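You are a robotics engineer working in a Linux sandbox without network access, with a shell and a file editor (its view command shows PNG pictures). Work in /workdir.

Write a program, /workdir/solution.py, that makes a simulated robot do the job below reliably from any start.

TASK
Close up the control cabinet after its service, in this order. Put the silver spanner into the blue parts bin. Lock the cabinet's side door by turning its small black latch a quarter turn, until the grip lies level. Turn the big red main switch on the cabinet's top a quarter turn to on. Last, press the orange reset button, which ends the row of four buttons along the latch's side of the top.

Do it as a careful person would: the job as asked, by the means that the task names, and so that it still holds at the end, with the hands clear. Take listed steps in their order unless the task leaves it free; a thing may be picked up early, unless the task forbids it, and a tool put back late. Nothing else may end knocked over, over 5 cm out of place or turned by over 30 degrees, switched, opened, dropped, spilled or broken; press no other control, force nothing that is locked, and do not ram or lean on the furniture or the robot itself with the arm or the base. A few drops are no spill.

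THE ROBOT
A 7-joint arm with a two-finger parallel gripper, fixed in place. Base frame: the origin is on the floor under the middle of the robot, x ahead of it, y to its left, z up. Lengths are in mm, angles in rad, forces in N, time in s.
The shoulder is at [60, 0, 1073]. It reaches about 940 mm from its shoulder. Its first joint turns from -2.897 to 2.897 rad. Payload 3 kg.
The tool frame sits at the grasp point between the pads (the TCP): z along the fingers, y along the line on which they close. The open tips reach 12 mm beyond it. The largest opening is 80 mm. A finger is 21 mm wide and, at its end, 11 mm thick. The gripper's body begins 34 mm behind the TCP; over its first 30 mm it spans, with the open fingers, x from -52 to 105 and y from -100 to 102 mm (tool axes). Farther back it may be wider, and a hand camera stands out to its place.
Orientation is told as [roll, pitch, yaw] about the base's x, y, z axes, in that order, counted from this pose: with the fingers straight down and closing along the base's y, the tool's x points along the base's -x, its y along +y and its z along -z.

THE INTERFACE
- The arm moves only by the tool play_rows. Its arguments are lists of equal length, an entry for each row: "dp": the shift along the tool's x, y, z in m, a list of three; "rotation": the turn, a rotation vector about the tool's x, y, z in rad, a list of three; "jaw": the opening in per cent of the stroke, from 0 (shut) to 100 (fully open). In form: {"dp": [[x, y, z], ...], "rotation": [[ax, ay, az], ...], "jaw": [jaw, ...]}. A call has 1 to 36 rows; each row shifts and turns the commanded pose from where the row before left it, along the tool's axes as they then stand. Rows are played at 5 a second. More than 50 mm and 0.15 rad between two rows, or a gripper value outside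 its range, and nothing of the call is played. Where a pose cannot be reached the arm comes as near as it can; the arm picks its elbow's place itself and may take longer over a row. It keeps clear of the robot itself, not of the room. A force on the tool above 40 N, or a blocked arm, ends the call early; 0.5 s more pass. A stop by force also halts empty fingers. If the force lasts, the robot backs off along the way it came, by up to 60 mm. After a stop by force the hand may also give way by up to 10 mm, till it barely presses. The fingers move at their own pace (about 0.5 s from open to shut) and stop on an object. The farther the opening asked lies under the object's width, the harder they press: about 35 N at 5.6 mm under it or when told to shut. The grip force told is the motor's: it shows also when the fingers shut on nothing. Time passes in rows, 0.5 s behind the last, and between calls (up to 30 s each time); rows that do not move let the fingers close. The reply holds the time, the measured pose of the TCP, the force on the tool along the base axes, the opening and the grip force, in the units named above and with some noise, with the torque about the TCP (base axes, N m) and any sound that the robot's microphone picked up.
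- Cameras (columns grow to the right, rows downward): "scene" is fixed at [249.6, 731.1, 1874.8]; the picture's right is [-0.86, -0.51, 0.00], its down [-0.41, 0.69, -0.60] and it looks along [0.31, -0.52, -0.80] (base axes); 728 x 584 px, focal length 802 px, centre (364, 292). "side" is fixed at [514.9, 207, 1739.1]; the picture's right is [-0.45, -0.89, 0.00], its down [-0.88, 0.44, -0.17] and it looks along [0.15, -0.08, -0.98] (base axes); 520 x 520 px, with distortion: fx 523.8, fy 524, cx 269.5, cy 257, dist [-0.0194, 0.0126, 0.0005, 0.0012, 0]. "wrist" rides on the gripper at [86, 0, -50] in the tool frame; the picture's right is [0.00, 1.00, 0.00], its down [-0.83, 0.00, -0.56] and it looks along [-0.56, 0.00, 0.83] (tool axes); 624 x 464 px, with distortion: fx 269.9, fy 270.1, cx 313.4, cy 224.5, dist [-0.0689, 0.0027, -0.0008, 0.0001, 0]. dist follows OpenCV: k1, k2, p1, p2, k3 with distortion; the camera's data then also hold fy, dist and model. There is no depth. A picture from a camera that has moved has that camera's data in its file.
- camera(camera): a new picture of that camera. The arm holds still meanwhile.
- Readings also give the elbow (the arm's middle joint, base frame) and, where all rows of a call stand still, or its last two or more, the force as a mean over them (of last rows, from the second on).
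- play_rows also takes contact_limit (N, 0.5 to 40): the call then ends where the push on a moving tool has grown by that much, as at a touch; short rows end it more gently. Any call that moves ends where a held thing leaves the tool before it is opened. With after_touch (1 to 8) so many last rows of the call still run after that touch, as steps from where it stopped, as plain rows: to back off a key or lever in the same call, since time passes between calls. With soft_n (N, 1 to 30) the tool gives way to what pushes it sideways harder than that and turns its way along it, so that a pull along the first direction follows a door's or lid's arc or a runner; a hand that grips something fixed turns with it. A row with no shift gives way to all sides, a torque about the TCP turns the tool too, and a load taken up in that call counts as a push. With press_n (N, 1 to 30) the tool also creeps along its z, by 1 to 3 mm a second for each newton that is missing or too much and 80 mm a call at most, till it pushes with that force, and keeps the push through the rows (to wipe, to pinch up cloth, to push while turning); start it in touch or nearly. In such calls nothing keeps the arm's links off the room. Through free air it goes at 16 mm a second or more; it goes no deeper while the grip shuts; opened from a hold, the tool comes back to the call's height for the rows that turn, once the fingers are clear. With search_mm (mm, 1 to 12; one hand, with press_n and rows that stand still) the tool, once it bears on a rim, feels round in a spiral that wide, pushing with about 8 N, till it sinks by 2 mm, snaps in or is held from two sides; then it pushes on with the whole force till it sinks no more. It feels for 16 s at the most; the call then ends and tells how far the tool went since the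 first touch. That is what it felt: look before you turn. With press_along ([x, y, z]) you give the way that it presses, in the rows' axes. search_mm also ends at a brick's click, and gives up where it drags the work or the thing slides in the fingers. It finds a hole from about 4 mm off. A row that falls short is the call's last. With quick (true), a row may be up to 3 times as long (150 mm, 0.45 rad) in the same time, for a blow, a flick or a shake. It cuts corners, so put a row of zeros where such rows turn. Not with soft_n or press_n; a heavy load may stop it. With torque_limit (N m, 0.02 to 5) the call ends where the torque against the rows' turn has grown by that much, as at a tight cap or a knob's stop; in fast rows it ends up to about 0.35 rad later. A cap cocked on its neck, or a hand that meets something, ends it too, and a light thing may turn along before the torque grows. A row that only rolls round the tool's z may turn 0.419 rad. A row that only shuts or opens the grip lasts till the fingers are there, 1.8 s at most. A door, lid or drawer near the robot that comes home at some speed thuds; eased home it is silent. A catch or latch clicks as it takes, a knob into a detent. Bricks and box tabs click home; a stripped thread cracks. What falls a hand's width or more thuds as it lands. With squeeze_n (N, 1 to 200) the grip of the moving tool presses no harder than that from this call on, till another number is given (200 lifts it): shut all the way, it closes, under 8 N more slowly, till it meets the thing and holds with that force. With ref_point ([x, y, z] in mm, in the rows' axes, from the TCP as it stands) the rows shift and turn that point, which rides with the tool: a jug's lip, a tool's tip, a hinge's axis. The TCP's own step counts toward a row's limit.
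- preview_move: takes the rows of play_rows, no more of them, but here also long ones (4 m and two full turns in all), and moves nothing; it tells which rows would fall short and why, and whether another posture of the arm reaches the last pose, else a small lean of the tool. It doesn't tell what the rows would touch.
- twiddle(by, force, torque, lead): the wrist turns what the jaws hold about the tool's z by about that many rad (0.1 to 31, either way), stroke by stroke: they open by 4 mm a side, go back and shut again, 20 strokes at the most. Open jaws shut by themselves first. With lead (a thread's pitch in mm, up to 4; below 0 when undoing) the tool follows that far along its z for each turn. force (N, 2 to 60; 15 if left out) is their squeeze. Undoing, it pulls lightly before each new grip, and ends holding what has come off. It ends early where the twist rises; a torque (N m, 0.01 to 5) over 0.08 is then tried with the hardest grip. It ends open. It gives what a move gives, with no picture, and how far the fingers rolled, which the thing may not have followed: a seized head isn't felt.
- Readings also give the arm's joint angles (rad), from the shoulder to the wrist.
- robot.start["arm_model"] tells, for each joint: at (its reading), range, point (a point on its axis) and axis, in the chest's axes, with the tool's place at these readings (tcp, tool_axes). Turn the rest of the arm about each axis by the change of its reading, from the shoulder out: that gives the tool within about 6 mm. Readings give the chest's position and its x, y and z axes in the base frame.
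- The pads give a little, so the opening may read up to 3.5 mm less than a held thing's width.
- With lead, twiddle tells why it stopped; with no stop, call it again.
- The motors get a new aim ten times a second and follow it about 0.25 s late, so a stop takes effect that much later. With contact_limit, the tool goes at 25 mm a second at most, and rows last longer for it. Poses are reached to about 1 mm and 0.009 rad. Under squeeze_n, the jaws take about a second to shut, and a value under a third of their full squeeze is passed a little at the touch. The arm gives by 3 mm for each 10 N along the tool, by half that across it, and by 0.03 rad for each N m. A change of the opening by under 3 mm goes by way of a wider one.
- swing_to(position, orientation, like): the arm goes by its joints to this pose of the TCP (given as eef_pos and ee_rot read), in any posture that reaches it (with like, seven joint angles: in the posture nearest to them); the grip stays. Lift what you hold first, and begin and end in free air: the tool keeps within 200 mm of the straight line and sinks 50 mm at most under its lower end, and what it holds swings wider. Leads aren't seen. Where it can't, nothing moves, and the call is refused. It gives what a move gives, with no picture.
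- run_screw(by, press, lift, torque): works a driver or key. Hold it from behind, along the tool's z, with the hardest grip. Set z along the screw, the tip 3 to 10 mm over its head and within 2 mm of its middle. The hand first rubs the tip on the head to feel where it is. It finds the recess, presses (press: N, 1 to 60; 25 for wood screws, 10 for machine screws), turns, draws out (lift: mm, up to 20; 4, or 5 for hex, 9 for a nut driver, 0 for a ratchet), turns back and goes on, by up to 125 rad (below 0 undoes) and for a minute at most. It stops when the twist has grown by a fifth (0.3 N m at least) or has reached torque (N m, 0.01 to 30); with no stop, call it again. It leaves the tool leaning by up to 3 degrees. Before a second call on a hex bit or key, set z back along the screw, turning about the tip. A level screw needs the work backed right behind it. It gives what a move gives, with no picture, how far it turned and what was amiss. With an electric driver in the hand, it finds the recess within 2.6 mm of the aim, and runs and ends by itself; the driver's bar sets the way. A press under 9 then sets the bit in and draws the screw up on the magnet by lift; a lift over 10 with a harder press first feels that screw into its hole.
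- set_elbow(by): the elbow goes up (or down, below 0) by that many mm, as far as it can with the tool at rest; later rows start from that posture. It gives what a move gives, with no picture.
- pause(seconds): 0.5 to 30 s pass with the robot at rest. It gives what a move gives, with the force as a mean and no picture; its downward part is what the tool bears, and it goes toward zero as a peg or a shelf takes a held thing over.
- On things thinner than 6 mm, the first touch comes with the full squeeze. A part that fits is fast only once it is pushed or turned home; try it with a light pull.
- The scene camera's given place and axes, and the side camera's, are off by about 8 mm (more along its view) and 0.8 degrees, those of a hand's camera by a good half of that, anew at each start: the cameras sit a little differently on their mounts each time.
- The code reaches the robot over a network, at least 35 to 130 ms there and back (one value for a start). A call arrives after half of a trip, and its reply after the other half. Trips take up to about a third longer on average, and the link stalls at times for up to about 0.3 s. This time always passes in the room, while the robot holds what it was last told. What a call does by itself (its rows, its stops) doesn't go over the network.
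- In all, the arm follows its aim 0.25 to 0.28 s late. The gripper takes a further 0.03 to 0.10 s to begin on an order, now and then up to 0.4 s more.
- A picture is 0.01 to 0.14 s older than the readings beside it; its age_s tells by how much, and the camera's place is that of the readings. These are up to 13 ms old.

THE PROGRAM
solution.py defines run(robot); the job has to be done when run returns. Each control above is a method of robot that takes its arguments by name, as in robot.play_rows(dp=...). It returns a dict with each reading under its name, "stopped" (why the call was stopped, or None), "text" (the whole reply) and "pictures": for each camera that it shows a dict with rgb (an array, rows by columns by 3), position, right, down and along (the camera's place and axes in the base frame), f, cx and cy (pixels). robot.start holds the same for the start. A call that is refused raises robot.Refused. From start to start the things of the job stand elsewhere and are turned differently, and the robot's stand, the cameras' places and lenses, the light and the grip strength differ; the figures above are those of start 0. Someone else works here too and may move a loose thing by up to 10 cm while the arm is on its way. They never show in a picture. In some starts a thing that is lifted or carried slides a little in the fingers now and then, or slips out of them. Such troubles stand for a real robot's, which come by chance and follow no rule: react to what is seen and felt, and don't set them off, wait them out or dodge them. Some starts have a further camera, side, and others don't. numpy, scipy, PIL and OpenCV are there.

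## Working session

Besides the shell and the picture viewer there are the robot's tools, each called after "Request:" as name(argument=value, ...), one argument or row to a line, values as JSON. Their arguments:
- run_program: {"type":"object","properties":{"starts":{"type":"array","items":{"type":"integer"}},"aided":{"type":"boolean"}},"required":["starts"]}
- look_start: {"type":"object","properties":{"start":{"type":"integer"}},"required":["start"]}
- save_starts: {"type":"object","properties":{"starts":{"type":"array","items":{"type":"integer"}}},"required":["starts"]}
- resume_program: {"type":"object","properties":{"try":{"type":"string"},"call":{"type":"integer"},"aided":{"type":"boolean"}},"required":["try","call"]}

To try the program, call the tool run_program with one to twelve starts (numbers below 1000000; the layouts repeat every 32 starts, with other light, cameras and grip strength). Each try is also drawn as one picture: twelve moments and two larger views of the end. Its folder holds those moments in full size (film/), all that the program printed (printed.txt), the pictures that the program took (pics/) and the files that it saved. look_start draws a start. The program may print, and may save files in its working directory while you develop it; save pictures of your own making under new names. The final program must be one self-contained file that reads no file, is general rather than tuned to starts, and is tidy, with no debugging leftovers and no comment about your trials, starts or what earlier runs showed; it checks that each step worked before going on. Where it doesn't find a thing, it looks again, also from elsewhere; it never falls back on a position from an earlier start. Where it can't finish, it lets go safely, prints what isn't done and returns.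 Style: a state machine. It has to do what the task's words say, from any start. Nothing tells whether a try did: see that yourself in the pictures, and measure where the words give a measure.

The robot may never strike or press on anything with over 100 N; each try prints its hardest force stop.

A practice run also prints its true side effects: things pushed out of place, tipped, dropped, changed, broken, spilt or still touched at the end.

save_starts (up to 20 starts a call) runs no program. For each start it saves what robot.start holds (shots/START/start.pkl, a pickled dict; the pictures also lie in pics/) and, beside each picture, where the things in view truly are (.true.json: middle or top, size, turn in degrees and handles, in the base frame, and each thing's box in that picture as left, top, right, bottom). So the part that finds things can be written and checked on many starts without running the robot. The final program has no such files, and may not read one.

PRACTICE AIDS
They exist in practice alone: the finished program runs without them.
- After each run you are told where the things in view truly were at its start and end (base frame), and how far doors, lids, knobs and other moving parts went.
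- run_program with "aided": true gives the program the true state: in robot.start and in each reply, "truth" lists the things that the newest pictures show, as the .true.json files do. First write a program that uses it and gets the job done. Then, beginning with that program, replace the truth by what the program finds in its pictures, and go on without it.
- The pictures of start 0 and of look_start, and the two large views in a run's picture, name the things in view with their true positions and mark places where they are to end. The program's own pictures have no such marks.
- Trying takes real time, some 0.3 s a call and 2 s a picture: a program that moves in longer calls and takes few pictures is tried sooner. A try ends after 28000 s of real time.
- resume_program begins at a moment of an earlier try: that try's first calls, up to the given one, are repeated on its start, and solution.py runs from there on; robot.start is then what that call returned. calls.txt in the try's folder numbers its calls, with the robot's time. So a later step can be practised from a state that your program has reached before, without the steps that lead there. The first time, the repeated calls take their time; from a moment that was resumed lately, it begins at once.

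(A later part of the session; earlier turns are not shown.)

```bash
cd /workdir && wc -l src/*.py && cat src/a_head.py src/b_arm.py
```

```text
  106 src/a_head.py
  184 src/b_arm.py
  181 src/c_see.py
  226 src/d_things.py
  268 src/e_plan.py
  395 src/f_job.py
 1360 total
"""Close up the control cabinet: stow the spanner, lock the door, switch on, press reset.

Lengths are in mm and poses are 4 x 4 matrices. Once the cabinet is found, all work is
done in the cabinet frame: origin on the top under the main switch, x across the top away
from the latch's door, y along the rows of buttons toward the free end of the top, z up.
"""
import contextlib
import functools
import itertools
import warnings
from collections import Counter, namedtuple
from enum import Enum, auto

import cv2
import numpy as np
from scipy.optimize import least_squares
from scipy.spatial.transform import Rotation

# ---------------------------------------------------------------- shapes of the things

LAMPS = [(colour, side * 95, y) for side in (-1, 1)
         for colour, y in (("red", 8), ("yellow", 58), ("green", 108))]
LAMP_HEIGHT, LAMP_RADIUS = 9.5, 14
LABELS = [(side * 59.1, y, 19.05, 13.5) for side in (-1, 1) for y in (-35.9, 8.2, 58.3, 108.4)]
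LABELS.append((0, -53.9, 36.1, 7))
RESET_BUTTON = (-95, -36, 16)
TOP_X, TOP_Y = (-128, 141), (-76, 547)
BIN_RIM, BIN_FOOT, BIN_HEIGHT = (75, 117.5), (70, 112), 125
SPANNER_RING, SPANNER_HEAD, SPANNER_THICKNESS = (-76, 10.5), (72, 14), 6
SPANNER_BALANCE = 3
SPANNER_SHANK = [(-67, 6), (0, 6.4), (35, 7.3), (60, 9.3)]


class Unfinished(Exception):
    """The job cannot be carried on; the message says why."""


# ---------------------------------------------------------------- geometry

def shift(x=0.0, y=0.0, z=0.0):
    pose = np.eye(4)
    pose[:3, 3] = x, y, z
    return pose


def spin(vector):
    pose = np.eye(4)
    pose[:3, :3] = Rotation.from_rotvec(vector).as_matrix()
    return pose


def turn(axis, degrees):
    return spin(np.eye(3)["xyz".index(axis)] * np.radians(degrees))


def flat(x, y, yaw):
    """A place on the top, turned by yaw degrees."""
    return shift(x, y) @ turn("z", yaw)


FINGERS_DOWN = np.diag([-1.0, 1.0, -1.0, 1.0])


def hand_pose(x, y, z, yaw, lean=0):
    """Fingers down and leaning toward yaw, with the hand camera behind them."""
    return shift(x, y, z) @ turn("z", yaw) @ turn("y", -lean) @ FINGERS_DOWN


def heading(poses):
    """The yaw (rad) that is left of a hand's pose when it is tipped back to fingers down."""
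    return np.arctan2(-poses[..., 1, 0] - poses[..., 0, 1], poses[..., 1, 1] - poses[..., 0, 0])


def apply(pose, points):
    return np.asarray(points, float) @ pose[:3, :3].T + pose[:3, 3]


def difference(a, b):
    """Shift (outer axes) and rotation vector (axes of a) that lead from pose a to pose b."""
    return b[:3, 3] - a[:3, 3], Rotation.from_matrix(a[:3, :3].T @ b[:3, :3]).as_rotvec()


def distance(a, b):
    return np.linalg.norm(a[..., :3, 3] - b[..., :3, 3], axis=-1)


def between(a, b, step, angle):
    """Evenly spaced poses after a, up to and including b."""
    move, rotation = difference(a, b)
    count = int(max(1, np.ceil(np.linalg.norm(move) / step), np.ceil(np.linalg.norm(rotation) / angle)))
    return [shift(*move * k / count) @ a @ spin(rotation * k / count) for k in range(1, count + 1)]


def corners(half_x, half_y, z=0.0):
    return np.array([(half_x, half_y, z), (-half_x, half_y, z), (-half_x, -half_y, z), (half_x, -half_y, z)])


def on_top(points, inset):
    return ((points[..., 0] > TOP_X[0] + inset) & (points[..., 0] < TOP_X[1] - inset)
            & (points[..., 1] > TOP_Y[0] + inset) & (points[..., 1] < TOP_Y[1] - inset))


def grid(*axes):
    return np.stack(np.meshgrid(*axes, indexing="ij"), -1)


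# ---------------------------------------------------------------- the arm

WRIST_BEHIND_TCP, WRIST_OFFSET, STRETCH = 207, 88, 708


class Kinematics:
    """The arm's model, for many sets of joint angles at once (base frame)."""

    def __init__(self, start):
        model, chest = start["arm_model"], np.array(start["chest position"])
        self.rest, self.limits = np.array(model["at"]), np.array(model["range"])
        self.points, self.axes = np.array(model["point"]) + chest, np.array(model["axis"])
        self.axes /= np.linalg.norm(self.axes, axis=1)[:, None]
        self.tool = shift(*np.array(model["tcp"]) + chest)
        self.tool[:3, :3] = np.transpose(model["tool_axes"])
        self.shoulder = self.points[1]

    def forward(self, joints):
        """The tool's poses, and a point on each joint's axis with its direction."""
        pose, points, axes = np.tile(np.eye(4), (len(joints), 1, 1)), [], []
        for i, (point, axis) in enumerate(zip(self.points, self.axes)):
            points.append(pose[:, :3, :3] @ point + pose[:, :3, 3])
            axes.append(pose[:, :3, :3] @ axis)
            angle, cross = (joints[:, i] - self.rest[i])[:, None, None], np.cross(np.eye(3), axis)
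            pose[:, :3, :3] = pose[:, :3, :3] @ (
                np.eye(3) + np.sin(angle) * cross + (1 - np.cos(angle)) * (cross @ cross))
            pose[:, :3, 3] = points[-1] - pose[:, :3, :3] @ point
        return pose @ self.tool, np.stack(points, 1), np.stack(axes, 1)

    def inverse(self, goals, seeds, rounds=40):
        """Joint angles for the goals, and whether they reach them with room at the joints' ends."""
        joints = np.array(seeds, float)
        low, high = self.limits[:, 0] + 0.2, self.limits[:, 1] - 0.2
        low[3] = 0.75
        for _ in range(rounds):
            pose, points, axes = self.forward(joints)
            twist = Rotation.from_matrix(goals[..., :3, :3] @ pose[:, :3, :3].transpose(0, 2, 1))
            error = np.hstack([(goals[..., :3, 3] - pose[:, :3, 3]) / 300, twist.as_rotvec()])
            jacobian = np.concatenate([np.cross(axes, pose[:, None, :3, 3] - points) / 300, axes], 2)
            damping = np.eye(6) * (1e-4 + 0.05 * (error ** 2).sum(1))[:, None, None]
            change = jacobian @ np.linalg.solve(jacobian.transpose(0, 2, 1) @ jacobian + damping, error[..., None])
            joints = joints + change[..., 0]
            inside = ((joints > low) & (joints < high)).all(1)
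            joints = np.clip(joints, low, high)
        return joints, inside & (np.linalg.norm(error, axis=1) < 0.003)

    def wrist(self, goals):
        return goals[:, :3, 3] - WRIST_BEHIND_TCP * goals[:, :3, 2] - self.shoulder

    def within_reach(self, goals):
        wrist = self.wrist(goals)
        along = (wrist * goals[:, :3, 2]).sum(1)
        across = np.linalg.norm(np.cross(wrist, goals[:, :3, 2]), axis=1)
        return np.hypot(along, across - WRIST_OFFSET) < STRETCH

    def roll(self, goals):
        """About where the last joint stands for goals with the fingers more or less down."""
        wrist, middle = self.wrist(goals), self.limits[6].mean()
        return (np.arctan2(wrist[:, 1], wrist[:, 0]) - heading(goals) - middle + np.pi) % (2 * np.pi) - np.pi + middle

    def overhand(self, goals):
        """Elbow-up postures for such goals."""
        wrist = self.wrist(goals)
        seeds = np.tile([0, 0.5, 0, 1.7, 0, 0.8, 0], (len(goals), 1))
        seeds[:, 0], seeds[:, 6] = np.arctan2(wrist[:, 1], wrist[:, 0]), self.roll(goals)
        return self.inverse(goals, seeds, 25)

    def beside(self, goal):
        """An elbow-up posture for a goal with the fingers about level and pointing to the arm's right, or None."""
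        wrist = self.wrist(goal[None])[0]
        joints, reached = self.inverse(goal[None], [[np.arctan2(wrist[1], wrist[0]), 0.4, 0.1, 2.2, -1.5, 1.6, 1.1]])
        return joints[0] if reached[0] else None

    def balls(self, joints):
        """Centres and radii of balls that cover the forearm and the wrist."""
        pose, points, axes = self.forward(joints)
        wrist, along, side = points[:, 4], axes[:, 4], axes[:, 5]
        balls = [(wrist + side * s - along * a, r) for s, a, r in (
            (0, 0, 52), (40, 0, 52), (75, 0, 52), (80, 60, 42), (75, 120, 40), (45, 180, 45), (0, 260, 60))]
        balls += [(pose[:, :3, 3] - pose[:, :3, 2] * back, 45) for back in (160, 207, 245)]
        return np.stack([centre for centre, _ in balls], 1), np.array([r for _, r in balls])


def measured_pose(reading):
    pose = shift(*reading["eef_pos"])
    pose[:3, :3] = Rotation.from_euler("xyz", reading["ee_rot"]).as_matrix()
    return pose @ FINGERS_DOWN


class Arm:
    """Moves the tool through poses given in the working frame."""

    def __init__(self, robot):
        self.robot, self.reading = robot, robot.start
        self.model = Kinematics(robot.start)
        self.frame = np.eye(4)
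        self.commanded = measured_pose(robot.start)
        self.jaw = 80
        self.clicks = 0

    @property
    def pose(self):
        return np.linalg.inv(self.frame) @ self.commanded

    @property
    def opening(self):
        return self.reading["opening"]

    def note(self, reading, goal=None):
        """Takes in a reply, and tells whether the move ran to its end."""
        self.reading = reading
        self.clicks += any(line.startswith("heard") and "click" in line for line in reading["text"].split("\n"))
        arrived = not reading["stopped"] and "out of reach" not in reading["text"]
        self.commanded = measured_pose(reading)
        if arrived and goal is not None:
            # Under load the arm gives, and the next rows still start from where it was sent.
            if distance(self.frame @ goal, self.commanded) < 2 or np.linalg.norm(reading["ft_force"]) > 3:
                self.commanded = self.frame @ goal
        return arrived

    def rows(self, poses):
        steps = [np.linalg.inv(a) @ b for a, b in zip([self.pose] + poses, poses)]
        return {"dp": [(step[:3, 3] / 1000).tolist() for step in steps],
                "rotation": [Rotation.from_matrix(step[:3, :3]).as_rotvec().tolist() for step in steps],
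                "jaw": [self.jaw / 0.8] * len(steps)}

    def follow(self, poses, **options):
        """Plays the poses as rows and comes to rest. False if the arm was stopped or fell short."""
        poses = list(poses) + [poses[-1]]
        for i in range(0, len(poses), 36):
            part = poses[i:i + 36]
            reply = self.robot.play_rows(**self.rows(part), **options)
            if not self.note(reply, None if "press_n" in options else part[-1]):
                return False
        return True

    def move(self, goal, step=35, angle=0.12, **options):
        """A straight move, corrected once if it ends beside the goal."""
        arrived = self.follow(between(self.pose, goal, step, angle), **options)
        if arrived and "press_n" not in options and distance(self.pose, goal) > 1:
            return self.follow([goal], **options)
        return arrived

    def grip(self, opening, **options):
        """Sets the fingers and waits till they are there or have stopped on something."""
        self.jaw = opening
        for count in range(4):
            before = self.opening
            self.move(self.pose, **options)
            if abs(self.opening - opening) < 1.5 or (count and abs(self.opening - before) < 0.7):
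                return

    def carry(self, goal, lateness):
        """A straight way to the goal, turning round the side that the last joint allows.

        The greater the lateness, the later on the way the hand tips over."""
        start = self.pose
        yaw = heading(goal) - heading(start)
        roll_a, roll_b = self.model.roll(self.frame @ np.array([start, goal]))
        yaw += 2 * np.pi * np.round((roll_a - roll_b - yaw) / (2 * np.pi))
        move, tip = difference(start, goal @ spin([0, 0, yaw]))
        parts = np.linspace(0, 1, int(2 + max(np.linalg.norm(move) / 20, (np.linalg.norm(tip) + abs(yaw)) / 0.11)))
        return np.array([shift(*move * part) @ start @ spin(tip * part ** lateness) @ spin([0, 0, -yaw * part])
                         for part in parts])

    def posture(self, goal):
        """An elbow-up posture for the goal, or None."""
        joints, reached = self.model.overhand(self.frame @ goal[None])
        return joints[0] if reached[0] else None

    def swing(self, goal, joints):
        """Goes by the joints to the goal, in the given posture."""
        pose = self.frame @ goal @ FINGERS_DOWN
        with warnings.catch_warnings():
            warnings.simplefilter("ignore")
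            angles = Rotation.from_matrix(pose[:3, :3]).as_euler("xyz")
        try:
            reply = self.robot.swing_to(position=pose[:3, 3].tolist(), orientation=angles.tolist(),
                                        like=joints.tolist())
        except self.robot.Refused:
            return False
        return self.note(reply, goal) and self.move(goal)
```

```bash
cd /workdir && cat src/e_plan.py src/f_job.py
```

```text
# ---------------------------------------------------------------- planning the moves on the top

SAFE_HEIGHT = 215
GRASP_OPENING, RELEASE_OPENING = 30, 40


def box_points(xs, ys, zs, spacing=11):
    """Points on the surface of a box, given its range along each axis."""
    axes = [np.linspace(a, b, int(np.ceil(abs(b - a) / spacing)) + 1) for a, b in (xs, ys, zs)]
    points = grid(*axes).reshape(-1, 3)
    return points[((points == points.min(0)) | (points == points.max(0))).any(1)]


def finger_points(opening):
    inner = opening / 2
    finger = np.concatenate([box_points((-10.5, 10.5), (inner, inner + 11), (-8, 12), 7),
                             box_points((-10.5, 10.5), (inner + 8, inner + 26), (-34, -20))])
    return np.concatenate([finger, finger * [1, -1, 1]])


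HAND_POINTS = np.concatenate([
    box_points((-22, 22), (-102, 102), (-70, -34)), box_points((-32, 32), (-102, 102), (-105, -70), 14),
    box_points((-52, -30), (-18, 18), (-80, -42)), box_points((70, 112), (-17, 17), (-80, -42)),
    box_points((30, 70), (-10, 10), (-100, -62)), box_points((-45, 45), (-45, 45), (-160, -100), 15),
    box_points((-32, 32), (-90, 90), (-150, -105), 16)])
SPANNER_POINTS = np.concatenate([box_points((-87, 60), (-10, 10), (0, 7)), box_points((60, 87), (-15, 15), (0, 7))])
FIXTURES = [  # centre x, y, half sizes and height
    (0, 0, 33, 33, 12), (0, 0, 25, 25, 52), (-95, 36, 15, 87, 13), (95, 36, 15, 87, 13),
    (-95, -36, 16, 16, 18), (95, -36, 16, 16, 18), (120, 520, 45, 45, 95), (0, 680, 200, 100, 900)]


class Relief:
    """Heights of everything on the top, grown by a margin. Straight above it the way is free."""

    CELL, ORIGIN, SHAPE = 2, np.array([-500, -350]), (500, 600)

    def __init__(self, bin_place, margin):
        self.heights = np.zeros(self.SHAPE, np.float32)
        blocks = [(shift(x, y), *sizes) for x, y, *sizes in FIXTURES]
        for side in (-1, 1) if bin_place is not None else ():
            blocks += [(flat(*bin_place) @ shift(x=side * (BIN_RIM[0] - 4)), 4, BIN_RIM[1], BIN_HEIGHT),
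                       (flat(*bin_place) @ shift(y=side * (BIN_RIM[1] - 5)), BIN_RIM[0], 5, BIN_HEIGHT)]
        for pose, half_x, half_y, height in sorted(blocks, key=lambda block: block[3]):
            cells = (apply(pose, corners(half_x + margin, half_y + margin))[:, :2] - self.ORIGIN) / self.CELL
            cv2.fillConvexPoly(self.heights, np.round(cells[:, ::-1] * 16).astype(np.int32), height + margin, shift=4)

    def under(self, points):
        cells = np.clip(np.round((points[..., :2] - self.ORIGIN) / self.CELL).astype(int), 0, np.array(self.SHAPE) - 1)
        return self.heights[cells[..., 0], cells[..., 1]]

    def room(self, poses, points):
        """For each pose, how far the points could sink before they meet something."""
        poses, result = np.reshape(poses, (-1, 4, 4)), []
        for i in range(0, len(poses), 500):
            placed = points @ poses[i:i + 500, :3, :3].transpose(0, 2, 1) + poses[i:i + 500, None, :3, 3]
            result.append((placed[..., 2] - self.under(placed)).min(1))
        return np.concatenate(result or [[]])


def tip_height(lean):
    """The TCP's height over a surface that the leaning finger tips just touch."""
    return 12 * np.cos(np.radians(lean)) + 10.5 * abs(np.sin(np.radians(lean)))


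def raised(poses, height=SAFE_HEIGHT):
    poses = np.array(poses)
    poses[..., 2, 3] = height
    return poses


def offsets(step, longest):
    """Level shifts, the shortest first."""
    table = step * grid(*[np.arange(-(longest // step), longest // step + 1)] * 2, [0]).reshape(-1, 3)
    length = np.linalg.norm(table, axis=1)
    return table[length.argsort()][np.sort(length) <= longest]


def grasp_table(places, most_lean):
    """Grasps across the shank in the spanner's frame, those nearest to upright at its balance point first."""
    choices = itertools.product(places, (0, 180), range(-most_lean, most_lean + 1, 10))
    return np.array([hand_pose(along, 0, tip_height(lean), yaw, lean) for along, yaw, lean
                     in sorted(choices, key=lambda choice: abs(choice[0] - SPANNER_BALANCE) + abs(choice[2]))])


# Which grasps will do, and how far inside the top's borders the spanner has to lie for them.
Standard = namedtuple("Standard", "grasps inset")
STEADY = Standard(grasp_table((-3, 3, 9), 20), 70)
MAKESHIFT = Standard(grasp_table(range(-45, 28, 12), 40), -20)

PRESSES = np.array([
    shift(along, 0, SPANNER_THICKNESS) @ hand_pose(0, 0, 0, yaw, lean) @ shift(-10.5 * np.sign(lean), 0, -12)
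    for along, yaw, lean in sorted(itertools.product(range(-70, 57, 14), range(0, 360, 15), range(-60, 41, 10)),
                                   key=lambda choice: abs(choice[0]) + 2 * abs(choice[2]))])
RIM_GRIPS = np.array([hand_pose(side * (BIN_RIM[0] - 3), along, BIN_HEIGHT - depth, yaw, lean)
                      for lean in sorted(range(-50, 51, 10), key=abs) for depth in (12, 4)
                      for along in (0, 30, -30, 60, -60, 85, -85) for side in (-1, 1) for yaw in (90, 270)])



def mouth_table():
    """Poses in the bin's frame with the hand across its mouth, those nearest to upright first."""
    angles = sorted(itertools.product(range(-54, 55, 18), (-14, 0, 14), range(-60, 61, 10), (90, 270)),
                    key=lambda choice: np.hypot(choice[0], choice[2]))
    turns = [turn("y", roll) @ hand_pose(0, 0, 0, yaw + skew, lean) for roll, skew, lean, yaw in angles]
    places = [shift(x, y, BIN_HEIGHT) for x in (-40, -30, -16, 0, 16, 30, 40) for y in range(-80, 81, 20)]
    return (np.array(places) @ np.array(turns)[:, None]).reshape(-1, 4, 4)


BIN_MOUTH = mouth_table()
BALL_UNDERSIDE = np.array([(r * np.cos(a), r * np.sin(a), -np.sqrt(1 - r * r))
                           for r in (0.3, 0.7, 1) for a in np.radians(range(0, 360, 24))])

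Plan = namedtuple("Plan", "action pose shift", defaults=[None])


class Planner:
    """Chooses how to get the spanner into the bin. The hand comes and goes straight from above."""

    def __init__(self, arm, bin_place, margin, failed=()):
        self.arm, self.bin_place, self.margin, self.failed = arm, bin_place, margin, failed
        self.relief = Relief(bin_place, margin)
        self.spare_grasps = 4 if margin > 5 else 1

    def reachable(self, poses):
        """Which poses the arm can take, and come down to, with its wrist clear of the things."""
        model, frame = self.arm.model, self.arm.frame
        good = model.within_reach(frame @ poses)
        for pose in self.failed:
            good &= (distance(poses, pose) > 20) | (abs(poses - pose)[:, :3, :3].max((1, 2)) > 0.3)
        if good.any():
            joints, reached = model.overhand(frame @ poses[good])
            reached &= model.inverse(frame @ raised(poses[good]), joints, 12)[1]
            reached &= (joints[:, 6] > model.limits[6, 0] + 0.45) & (joints[:, 6] < model.limits[6, 1] - 0.45)
            centres, radii = model.balls(joints)
            points = apply(np.linalg.inv(frame), centres)[:, :, None] + radii[:, None, None] * BALL_UNDERSIDE
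            good[good] = reached & (points[..., 2] > self.relief.under(points)).all((1, 2))
        return good

    def free(self, poses, opening):
        """Which poses keep the hand off everything but the top under the finger tips."""
        free = self.relief.room(poses, finger_points(opening)) > -1
        free[free] = self.relief.room(poses[free], HAND_POINTS) > 5
        return free

    def over_bin(self):
        """Poses within reach with the fingers in the bin's mouth, each as low as the hand allows."""
        poses = flat(*self.bin_place) @ BIN_MOUTH
        poses = poses[self.arm.model.within_reach(self.arm.frame @ poses)][:8000]
        poses[:, 2, 3] -= self.relief.room(poses, np.concatenate([HAND_POINTS, finger_points(RELEASE_OPENING)]))
        return poses[poses[:, 2, 3] < SAFE_HEIGHT]

    def bin_in_reach(self):
        return self.reachable(self.over_bin[::5]).any()

    def release(self, held, start):
        """The pose that brings the spanner, held so in the tool's frame, gently into the bin, and its cost."""
        poses = self.over_bin.copy()
        local = np.linalg.inv(flat(*self.bin_place)) @ poses @ held
        body = corners(87, 15, 3) @ local[:, :3, :3].transpose(0, 2, 1) + local[:, None, :3, 3]
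        lift = np.maximum(18 - body[..., 2].min(1), 0)
        poses[:, 2, 3] += lift
        slack = (BIN_FOOT - abs(body[..., :2])).min((1, 2))
        twist = abs(self.arm.model.roll(self.arm.frame @ poses) - self.arm.model.roll(self.arm.frame @ start[None]))
        cost = (local[:, 2, 3] + 0.5 * body[..., 2].min(1) + 1.5 * lift + 2 * np.maximum(30 - slack, 0)
                + 8 * twist + 110 * (1 + poses[:, 2, 2]) ** 2)
        order = [i for i in cost.argsort() if slack[i] > 12]
        for i in range(0, len(order), 60):
            reached = self.reachable(poses[order[i:i + 60]])
            if reached.any():
                best = order[i + reached.argmax()]
                return poses[best], cost[best]
        return None, np.inf

    def suits(self, spanner, standard):
        """Whether the spanner would lie well there, with room for several grasps."""
        return (on_top(spanner, max(standard.inset + 20, 40))
                and self.free(flat(*spanner) @ standard.grasps, GRASP_OPENING).sum() >= self.spare_grasps)

    def grasp(self, spanner, standard, choice=1):
        """The best grasp from which the spanner can be put into the bin, if there are that many to choose from."""
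        poses = flat(*spanner) @ standard.grasps
        poses = poses[self.free(poses, GRASP_OPENING)]
        poses = poses[self.reachable(poses)][:16]
        if len(poses) < choice or not on_top(spanner, standard.inset) or not self.bin_in_reach:
            return None
        balance = apply(flat(*spanner), (SPANNER_BALANCE, 0, 0))
        costs = [self.release(np.linalg.inv(pose) @ flat(*spanner), pose)[1]
                 + 2 * np.hypot(*(pose[:3, 3] - balance)[:2]) + 100 * np.hypot(*pose[:2, 2]) for pose in poses]
        return Plan(State.GRASP, poses[np.argmin(costs)]) if min(costs) < np.inf else None

    def drag(self, spanner, standard):
        """The shortest slide of the spanner, under the shut finger tips, to where it can be grasped."""
        if not self.bin_in_reach:
            return None
        presses = flat(*spanner) @ PRESSES
        presses = presses[self.free(presses, 0)]
        presses = presses[self.reachable(presses)][:80]
        tight, body = Relief(self.bin_place, 3), apply(flat(*spanner), SPANNER_POINTS)
        touching, roomy = tight.under(body) > 0, Planner(self.arm, self.bin_place, 2 * self.margin - 5)
        for way in offsets(10, 150)[1:] if len(presses) else []:
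            path, goal = np.linspace(way / 8, way, 8), spanner + way
            if tight.under(body[~touching] + path[:, None]).any() or not roomy.suits(goal, standard):
                continue
            poses = presses[on_top(presses[:, :3, 3] + way, 10)]
            for part in path:
                poses = poses[self.free(shift(*part) @ poses, 0)]
            poses = poses[self.reachable(shift(*way) @ poses)]
            if len(poses) and roomy.grasp(goal, standard, roomy.spare_grasps):
                return Plan(State.DRAG, poses[0], way)
        return None

    def rim_grips(self):
        poses = flat(*self.bin_place) @ RIM_GRIPS
        poses = poses[self.relief.room(poses, HAND_POINTS) > 0]
        return poses[self.reachable(poses)]

    def rim_grip(self, way):
        """A grip on a long wall of the bin by which it can be slid that way."""
        after = Planner(self.arm, self.bin_place + way, self.margin)
        poses = self.rim_grips[after.reachable(shift(*way) @ self.rim_grips)]
        return Plan(State.SLIDE_BIN, poses[0], way) if len(poses) else None

    def bin_slides(self, spanner, step):
        """Shifts of the bin that run it into nothing, the shortest first, each with a planner for what follows."""
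        fixed = Relief(None, 3)
        foot = apply(flat(*self.bin_place), box_points(*[(-half, half) for half in BIN_RIM], (0, 0)))
        body = apply(np.linalg.inv(flat(*self.bin_place)) @ flat(*spanner), SPANNER_POINTS)
        for way in offsets(step, 165)[1:] if len(self.rim_grips) else []:
            path = np.linspace(way / 8, way, 8)[:, None]
            inside = (abs(body - apply(turn("z", -self.bin_place[2]), path))[..., :2] < BIN_FOOT).all(-1)
            if on_top(self.bin_place + way, 55) and not inside.any() and not fixed.under(foot + path).any():
                yield way, Planner(self.arm, self.bin_place + way, 2 * self.margin - 5)

    def make_room(self, spanner, standard):
        """The shortest slide of the bin that lets the spanner be stowed, from the nearest good place for it."""
        alone = Planner(self.arm, None, 2 * self.margin - 5)
        goal = next((spanner + way for way in offsets(10, 150) if alone.suits(spanner + way, standard)), None)
        for way, after in self.bin_slides(spanner, 15) if goal is not None else []:
            if after.grasp(goal, standard, after.spare_grasps) and (plan := self.rim_grip(way)):
                return plan
        return None

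    def make_room_to_drag(self, spanner, standard):
        """The shortest slide of the bin after which the spanner can be dragged out."""
        for way, after in self.bin_slides(spanner, 20):
            if after.drag(spanner, standard) and (plan := self.rim_grip(way)):
                return plan
        return None


def planners(arm, bin_place, failed):
    """Planners in order of preference: away from poses that have failed, and with a wide margin."""
    return (Planner(arm, bin_place, margin, avoid) for avoid in ([failed, []] if failed else [[]]) for margin in (10, 5))


def plan_for(arm, bin_place, spanner, failed, standards):
    """The least intrusive next step toward grasping the spanner, by the first standard that can be met."""
    for planner in planners(arm, bin_place, failed):
        steps = itertools.product(standards, (planner.grasp, planner.drag, planner.make_room))
        for standard, step in (*steps, (MAKESHIFT, planner.make_room_to_drag)):
            if plan := step(spanner, standard):
                return plan
    return None


# ---------------------------------------------------------------- the job

class State(Enum):
    FIND_CABINET = auto()
    CALIBRATE = auto()
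    SURVEY = auto()
    INSPECT = auto()
    CHOOSE = auto()
    DRAG = auto()
    SLIDE_BIN = auto()
    GRASP = auto()
    STOW = auto()
    CHECK_BIN = auto()
    RETURN_BIN = auto()
    REACH_LATCH = auto()
    TURN_LATCH = auto()
    REACH_SWITCH = auto()
    TURN_SWITCH = auto()
    PRESS_RESET = auto()
    DONE = auto()


MOST_TRIES = {State.SURVEY: 16, State.INSPECT: 12, State.CHOOSE: 16, State.DRAG: 8, State.GRASP: 10, State.STOW: 12,
              State.SLIDE_BIN: 6, State.CHECK_BIN: 16}
< truncated lines 293-342 >
...teps_done:])}.")
            self.let_go()

    def let_go(self):
        """Lays a held spanner back where it was picked up, and lifts the hand clear."""
        with contextlib.suppress(self.robot.Refused):
            if self.holding():
                self.travel(self.plan.pose)
                self.arm.move(shift(z=2) @ self.plan.pose, contact_limit=4)
            self.arm.grip(GRASP_OPENING)
            if self.tries[State.CALIBRATE] and self.arm.pose[2, 3] > 0:
                self.rise()

    # ---- moving and looking

    def holding(self):
        return self.held is not None and self.arm.opening > 3.5

    def rise(self, height=SAFE_HEIGHT):
        pose = self.arm.pose
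        return pose[2, 3] > height - 5 or self.arm.move(raised(pose, height), step=25)

    def travel(self, goal):
        """Goes to a pose high over the top: by the joints when empty, along a straight way when holding."""
        if self.holding():
            way = self.carrying_way(goal)
            return self.arm.follow([pose for a, b in zip([self.arm.pose, *way], way) for pose in between(a, b, 25, 0.14)])
        joints = self.arm.posture(goal)
        return joints is not None and self.rise() and self.arm.swing(goal, joints)

    def carrying_way(self, goal):
        """Poses that keep the held spanner higher than the bin, and level for as long as the arm's reach allows."""
        points = np.concatenate([apply(self.held, SPANNER_POINTS), HAND_POINTS])
        for lateness in (6, 3, 2, 1, 0.7):
            way = self.arm.carry(goal, lateness)
            way[:, 2, 3] = np.maximum(way[:, 2, 3], BIN_HEIGHT + 30 - (way[:, 2, :3] @ points.T).min(1))
            if self.arm.model.overhand(self.arm.frame @ way)[1].all():
                break
        return way

    def toward_robot(self, point):
        way = (apply(np.linalg.inv(self.arm.frame), self.arm.model.shoulder) - point) * [1, 1, 0]
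        return way / np.linalg.norm(way)

    def look(self):
        view = View(self.robot.camera(camera="wrist")["pictures"]["wrist"])
        view.place(self.arm.frame, self.mount)
        return view

    def look_from(self, pose, attempt=0):
        """A picture from that pose, or from as near to it as the arm gets; on later attempts from beside it."""
        pose = shift(30 * np.sin(2 * attempt), 30 * np.sin(4 * attempt), 15 * min(attempt, 2)) @ pose @ turn(
            "z", 15 * np.sin(2 * attempt))
        inward = self.toward_robot(pose[:3, 3])
        for pull in range(0, 400, 20):
            if self.arm.posture(shift(*inward * pull) @ pose) is not None:
                self.travel(shift(*inward * pull) @ pose)
                break
        return self.look()

    def look_down_at(self, place, height):
        point = place * [1, 1, 0]
        inward = self.toward_robot(point)
        facing = np.degrees(np.arctan2(inward[1], inward[0]))
        return self.look_from(hand_pose(*(point + 70 * inward)[:2], height, facing - 25, -25), self.failed_looks)

    def unmoved(self, spanner=True):
        """Whether a new picture agrees with where the things were last seen, as far as it shows them."""
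        view = self.look()
        if bin_gone(view, self.bin):
            return False
        if spanner and self.spanner.outline is LYING_FLAT:
            sighting = find_spanner([view], self.bin, near=self.spanner.place)
            return sighting.share < 0.25 or sighting.fit > 0.4
        return True

    def come_down(self, pose, opening, spanner=True):
        """Brings the hand to just over the pose, and makes sure on the way that nothing has been moved."""
        self.arm.jaw = opening
        return (self.travel(raised(pose)) and self.unmoved(spanner)
                and self.arm.move(shift(z=60) @ pose, contact_limit=5) and self.unmoved(spanner)
                and self.arm.move(shift(z=7) @ pose, contact_limit=5))

    def touch(self, pose, higher):
        """Creeps down onto the surface that the pose lies on, which may be that much higher. False if not felt."""
        self.arm.move(shift(z=-4) @ pose, step=1.2, contact_limit=3)
        return bool(self.arm.reading["stopped"]) and -3.5 < self.arm.pose[2, 3] - pose[2, 3] < higher

    # ---- states: finding things

    def find_cabinet(self):
        def pictures():
            if self.tries[State.FIND_CABINET] == 1:
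                yield from (picture for _, picture in sorted(self.robot.start["pictures"].items(), reverse=True))
            x, y, z = self.robot.start["eef_pos"]
            for change in (0, 40, -40, -80, 80):
                bearing = np.degrees(np.arctan2(y, x)) + change
                self.arm.frame = np.eye(4)
                pose = turn("z", bearing) @ hand_pose(480, 0, z, 0, 10 * self.tries[State.FIND_CABINET] - 5)
                if (joints := self.arm.posture(pose)) is not None and self.arm.swing(pose, joints):
                    for name in ("wrist", "scene"):
                        yield self.robot.camera(camera=name)["pictures"][name]

        for picture in pictures():
            if found := spot_cabinet(View(picture)):
                self.arm.frame = found[0]
                return State.CALIBRATE
        return State.FIND_CABINET

    def calibrate(self):
        for pose in PANEL_VIEWS:
            self.views.append(self.look_from(hand_pose(*pose), self.tries[State.CALIBRATE] - 1))
            if len(self.views) == 1:
                found = spot_cabinet(self.views[0])
                self.arm.frame = self.arm.frame @ found[0] if found else self.arm.frame
        result = calibrate(self.views, self.arm.frame)
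        if result is None:
            return State.CALIBRATE if any(map(spot_cabinet, self.views)) else State.FIND_CABINET
        self.arm.frame, self.mount = result
        self.views = self.views[-3:]
        return State.SURVEY

    def survey(self):
        poses = SURVEY_VIEWS if self.views else PANEL_VIEWS[::2] + SURVEY_VIEWS
        attempt = self.failed_looks + len(self.failed_poses)
        views = self.views + [self.look_from(hand_pose(*pose), attempt) for pose in poses]
        self.views = []
        self.bin = find_bin(views)
        if self.bin is None:
            self.note_failed_look("the bin")
            return State.SURVEY
        sighting = find_spanner(views, self.bin)
        if sighting.fit > 0.55 and sighting.share > 0.45:
            return self.spanner_seen(sighting)
        singles = sorted((find_spanner([view], self.bin) for view in views), key=lambda s: -s.fit * s.share)
        self.leads = [lead.place for lead in (sighting, *singles)]
        return State.INSPECT

    def inspect(self):
        """Looks straight down at the likeliest places, where the spanner may also stand on its edge."""
        visited = []
        for lead in self.leads:
            if all(np.hypot(*(lead - place)[:2]) > 30 for place in visited):
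                visited.append(lead)
                view = self.look_down_at(lead, SAFE_HEIGHT)
                for outline, inset in ((LYING_FLAT, -5), (ON_EDGE, 12)):
                    sighting = find_spanner([view], self.bin, outline)
                    if sighting.fit > 0.6 and sighting.share > 0.5 and on_top(sighting.place, inset):
                        return self.spanner_seen(sighting)
        self.note_failed_look("the spanner")
        return State.CHECK_BIN

    def note_failed_look(self, thing):
        self.failed_looks += 1
        if self.failed_looks > 4:
            raise Unfinished(f"{thing} is not to be seen")

    def spanner_seen(self, sighting):
        """If the spanner lies where it lay before, the last approach is not to be repeated."""
        if self.spanner is not None and abs(sighting.place - self.spanner.place).max() < 8:
            self.failed_poses.append(self.plan.pose)
        else:
            self.failed_poses = []
        self.spanner, self.failed_looks = sighting, 0
        return State.CHOOSE

    # ---- states: the spanner

    def choose(self):
        standards = [STEADY, MAKESHIFT] if self.tries[State.DRAG] + self.tries[State.SLIDE_BIN] < 4 else [MAKESHIFT]
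        self.plan = plan_for(self.arm, self.bin, self.spanner.place, self.failed_poses, standards)
        if self.plan is None:
            raise Unfinished("the hand cannot get at the spanner or the bin")
        return self.plan.action

    def drag(self):
        pose, way = self.plan.pose, self.plan.shift
        higher = 6 if self.spanner.outline is LYING_FLAT else 22
        dragged = self.come_down(shift(z=higher) @ pose, 0) and self.touch(pose, higher) and self.arm.move(
            shift(*way) @ self.arm.pose, step=5, press_n=6, press_along=(-pose[2, :3]).tolist())
        self.rise()
        if dragged:
            view = self.look_from(hand_pose(*(self.spanner.place + way)[:2] - [10, 40], SAFE_HEIGHT, 65))
            sighting = find_spanner([view], self.bin)
            if sighting.fit > 0.6 and sighting.share > 0.6:
                return self.spanner_seen(sighting)
        return State.SURVEY

    def slide(self, plan):
        """Slides the bin by its rim."""
        pose = plan.pose
        if self.come_down(shift(z=25) @ pose, RELEASE_OPENING, spanner=False) and self.arm.move(pose, contact_limit=4):
            self.arm.grip(0, squeeze_n=15)
            if self.arm.opening > 1:
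                before = self.arm.pose
                self.arm.move(shift(*plan.shift) @ before, step=8, contact_limit=10)
                slid = difference(before, self.arm.pose)[0] * [1, 1, 0]
                self.bin, self.bin_slid = self.bin + slid, self.bin_slid + slid
            self.arm.grip(RELEASE_OPENING)
        self.rise()

    def slide_bin(self):
        self.slide(self.plan)
        return State.SURVEY

    def grasp(self):
        pose = self.plan.pose
        if self.come_down(pose, GRASP_OPENING) and self.touch(pose, 3.5) and self.unmoved():
            self.arm.move(shift(z=-0.7) @ self.arm.pose)
            self.arm.grip(0, squeeze_n=14)
            if 3.5 < self.arm.opening < 20:
                self.held = np.linalg.inv(self.arm.pose) @ flat(*self.spanner.place)
                return State.STOW
            self.arm.grip(GRASP_OPENING)
        self.rise()
        return State.SURVEY

    def stow(self):
        arm = self.arm
        releases = (planner.release(self.held, arm.pose)[0] for planner in planners(arm, self.bin, self.failed_poses))
        goal = next((pose for pose in releases if pose is not None), None)
        if goal is None:
            raise Unfinished("the bin is out of reach")
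        if self.travel(shift(z=40) @ goal) and self.holding() and self.unmoved(spanner=False):
            arm.move(goal, contact_limit=4)
        if self.holding() and distance(arm.pose, goal) > 15:
            self.failed_poses.append(goal)
            place = find_bin([self.look_from(hand_pose(*pose), self.tries[State.STOW] - 1) for pose in SURVEY_VIEWS[1:]])
            self.bin = self.bin if place is None else place
            return State.STOW
        self.held = self.spanner = None
        arm.grip(RELEASE_OPENING)
        return State.CHECK_BIN

    def check_bin(self):
        view = self.look_down_at(self.bin, 270)
        place, fit, _ = fit_bin([view], self.bin)
        if fit > 0.5 and spanner_in_bin(view, place):
            self.bin, self.steps_done = place, 1
            return State.RETURN_BIN
        return State.SURVEY

    def return_bin(self):
        if np.linalg.norm(self.bin_slid) < 15 or not on_top(self.bin - self.bin_slid, 40):
            return State.REACH_LATCH
        plan = Planner(self.arm, self.bin, 8).rim_grip(-self.bin_slid)
        if plan is None:
            raise Unfinished("the bin cannot be slid back to its place")
        self.slide(plan)
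        return State.CHECK_BIN

    # ---- states: the controls

    def reach_latch(self):
        arm = self.arm
        choices = [poses for poses in map(LatchPoses, (33, 25, 18, 10, 0))
                   if all(arm.model.beside(arm.frame @ pose) is not None for pose in (poses.before, poses.above))]
        self.latch = (choices + [LatchPoses(0)] * 4)[self.tries[State.REACH_LATCH] - 1]
        joints = arm.model.beside(arm.frame @ self.latch.above)
        if joints is None:
            raise Unfinished("the latch is out of reach")
        arm.jaw = LATCH_OPENING
        if self.travel(hand_pose(-100, 0, 300, 20)) and arm.swing(self.latch.above, joints):
            if arm.move(self.latch.before):
                return State.TURN_LATCH
            arm.move(self.latch.above)
        return State.REACH_LATCH

    def turn_latch(self):
        """Unless the grip is seen to lie level, walks its upper wing round with one finger and pinches it level."""
        arm, poses = self.arm, self.latch
        angle = read_grip(self.look(), LATCH)
        if angle is not None and abs(angle - 90) < 5:
            self.steps_done = 2
            arm.move(poses.above)
            return State.REACH_SWITCH
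        arc = [poses.on_wing(angle) for angle in range(-25, 71, 5)]
        if (arm.move(DOOR_GAP @ arc[0]) and arm.move(arc[0], contact_limit=6) and arm.follow(arc[1:], contact_limit=10)
                and arm.move(poses.pinching, contact_limit=6)):
            arm.grip(0, squeeze_n=15)
            arm.grip(LATCH_OPENING)
        arm.move(DOOR_GAP @ arm.pose)
        arm.move(poses.before)
        return State.TURN_LATCH

    def reach_switch(self):
        self.arm.jaw = SWITCH_OPENING
        arrived = self.travel(raised(OVER_SWITCH, 280)) and self.arm.move(OVER_SWITCH)
        return State.TURN_SWITCH if arrived else State.REACH_SWITCH

    def turn_switch(self):
        """Unless the handle is seen to stand at on, grips it and turns it there."""
        arm = self.arm
        angle = read_grip(self.look(), SWITCH)
        if angle is not None and abs(angle - 90) < 8:
            self.steps_done = 3
            return State.PRESS_RESET
        start, holding = turn("z", 0 if angle is None or angle < 8 else angle), SWITCH.face @ shift(z=3)
        if arm.move(OVER_SWITCH @ start) and arm.move(holding @ start, contact_limit=6):
            arm.grip(0, squeeze_n=25)
            if 9 < arm.opening < 20:
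                arm.move(holding @ turn("z", 91), angle=0.07, torque_limit=1.2)
            arm.grip(SWITCH_OPENING)
        arm.move(raised(arm.pose, OVER_SWITCH[2, 3]))
        return State.TURN_SWITCH

    def press_reset(self):
        arm, clicks = self.arm, self.arm.clicks
        touching = shift(z=tip_height(0)) @ hand_pose(*RESET_BUTTON, 20)
        arm.jaw = 0
        if (self.travel(raised(touching)) and arm.move(shift(z=35) @ touching)
                and arm.move(shift(z=5) @ touching, contact_limit=4)):
            arm.move(shift(z=-8) @ touching, step=0.8, contact_limit=8)
        self.rise()
        if arm.clicks == clicks:
            return State.PRESS_RESET
        self.steps_done = 4
        return State.DONE


def run(robot):
    Job(robot).run()
```

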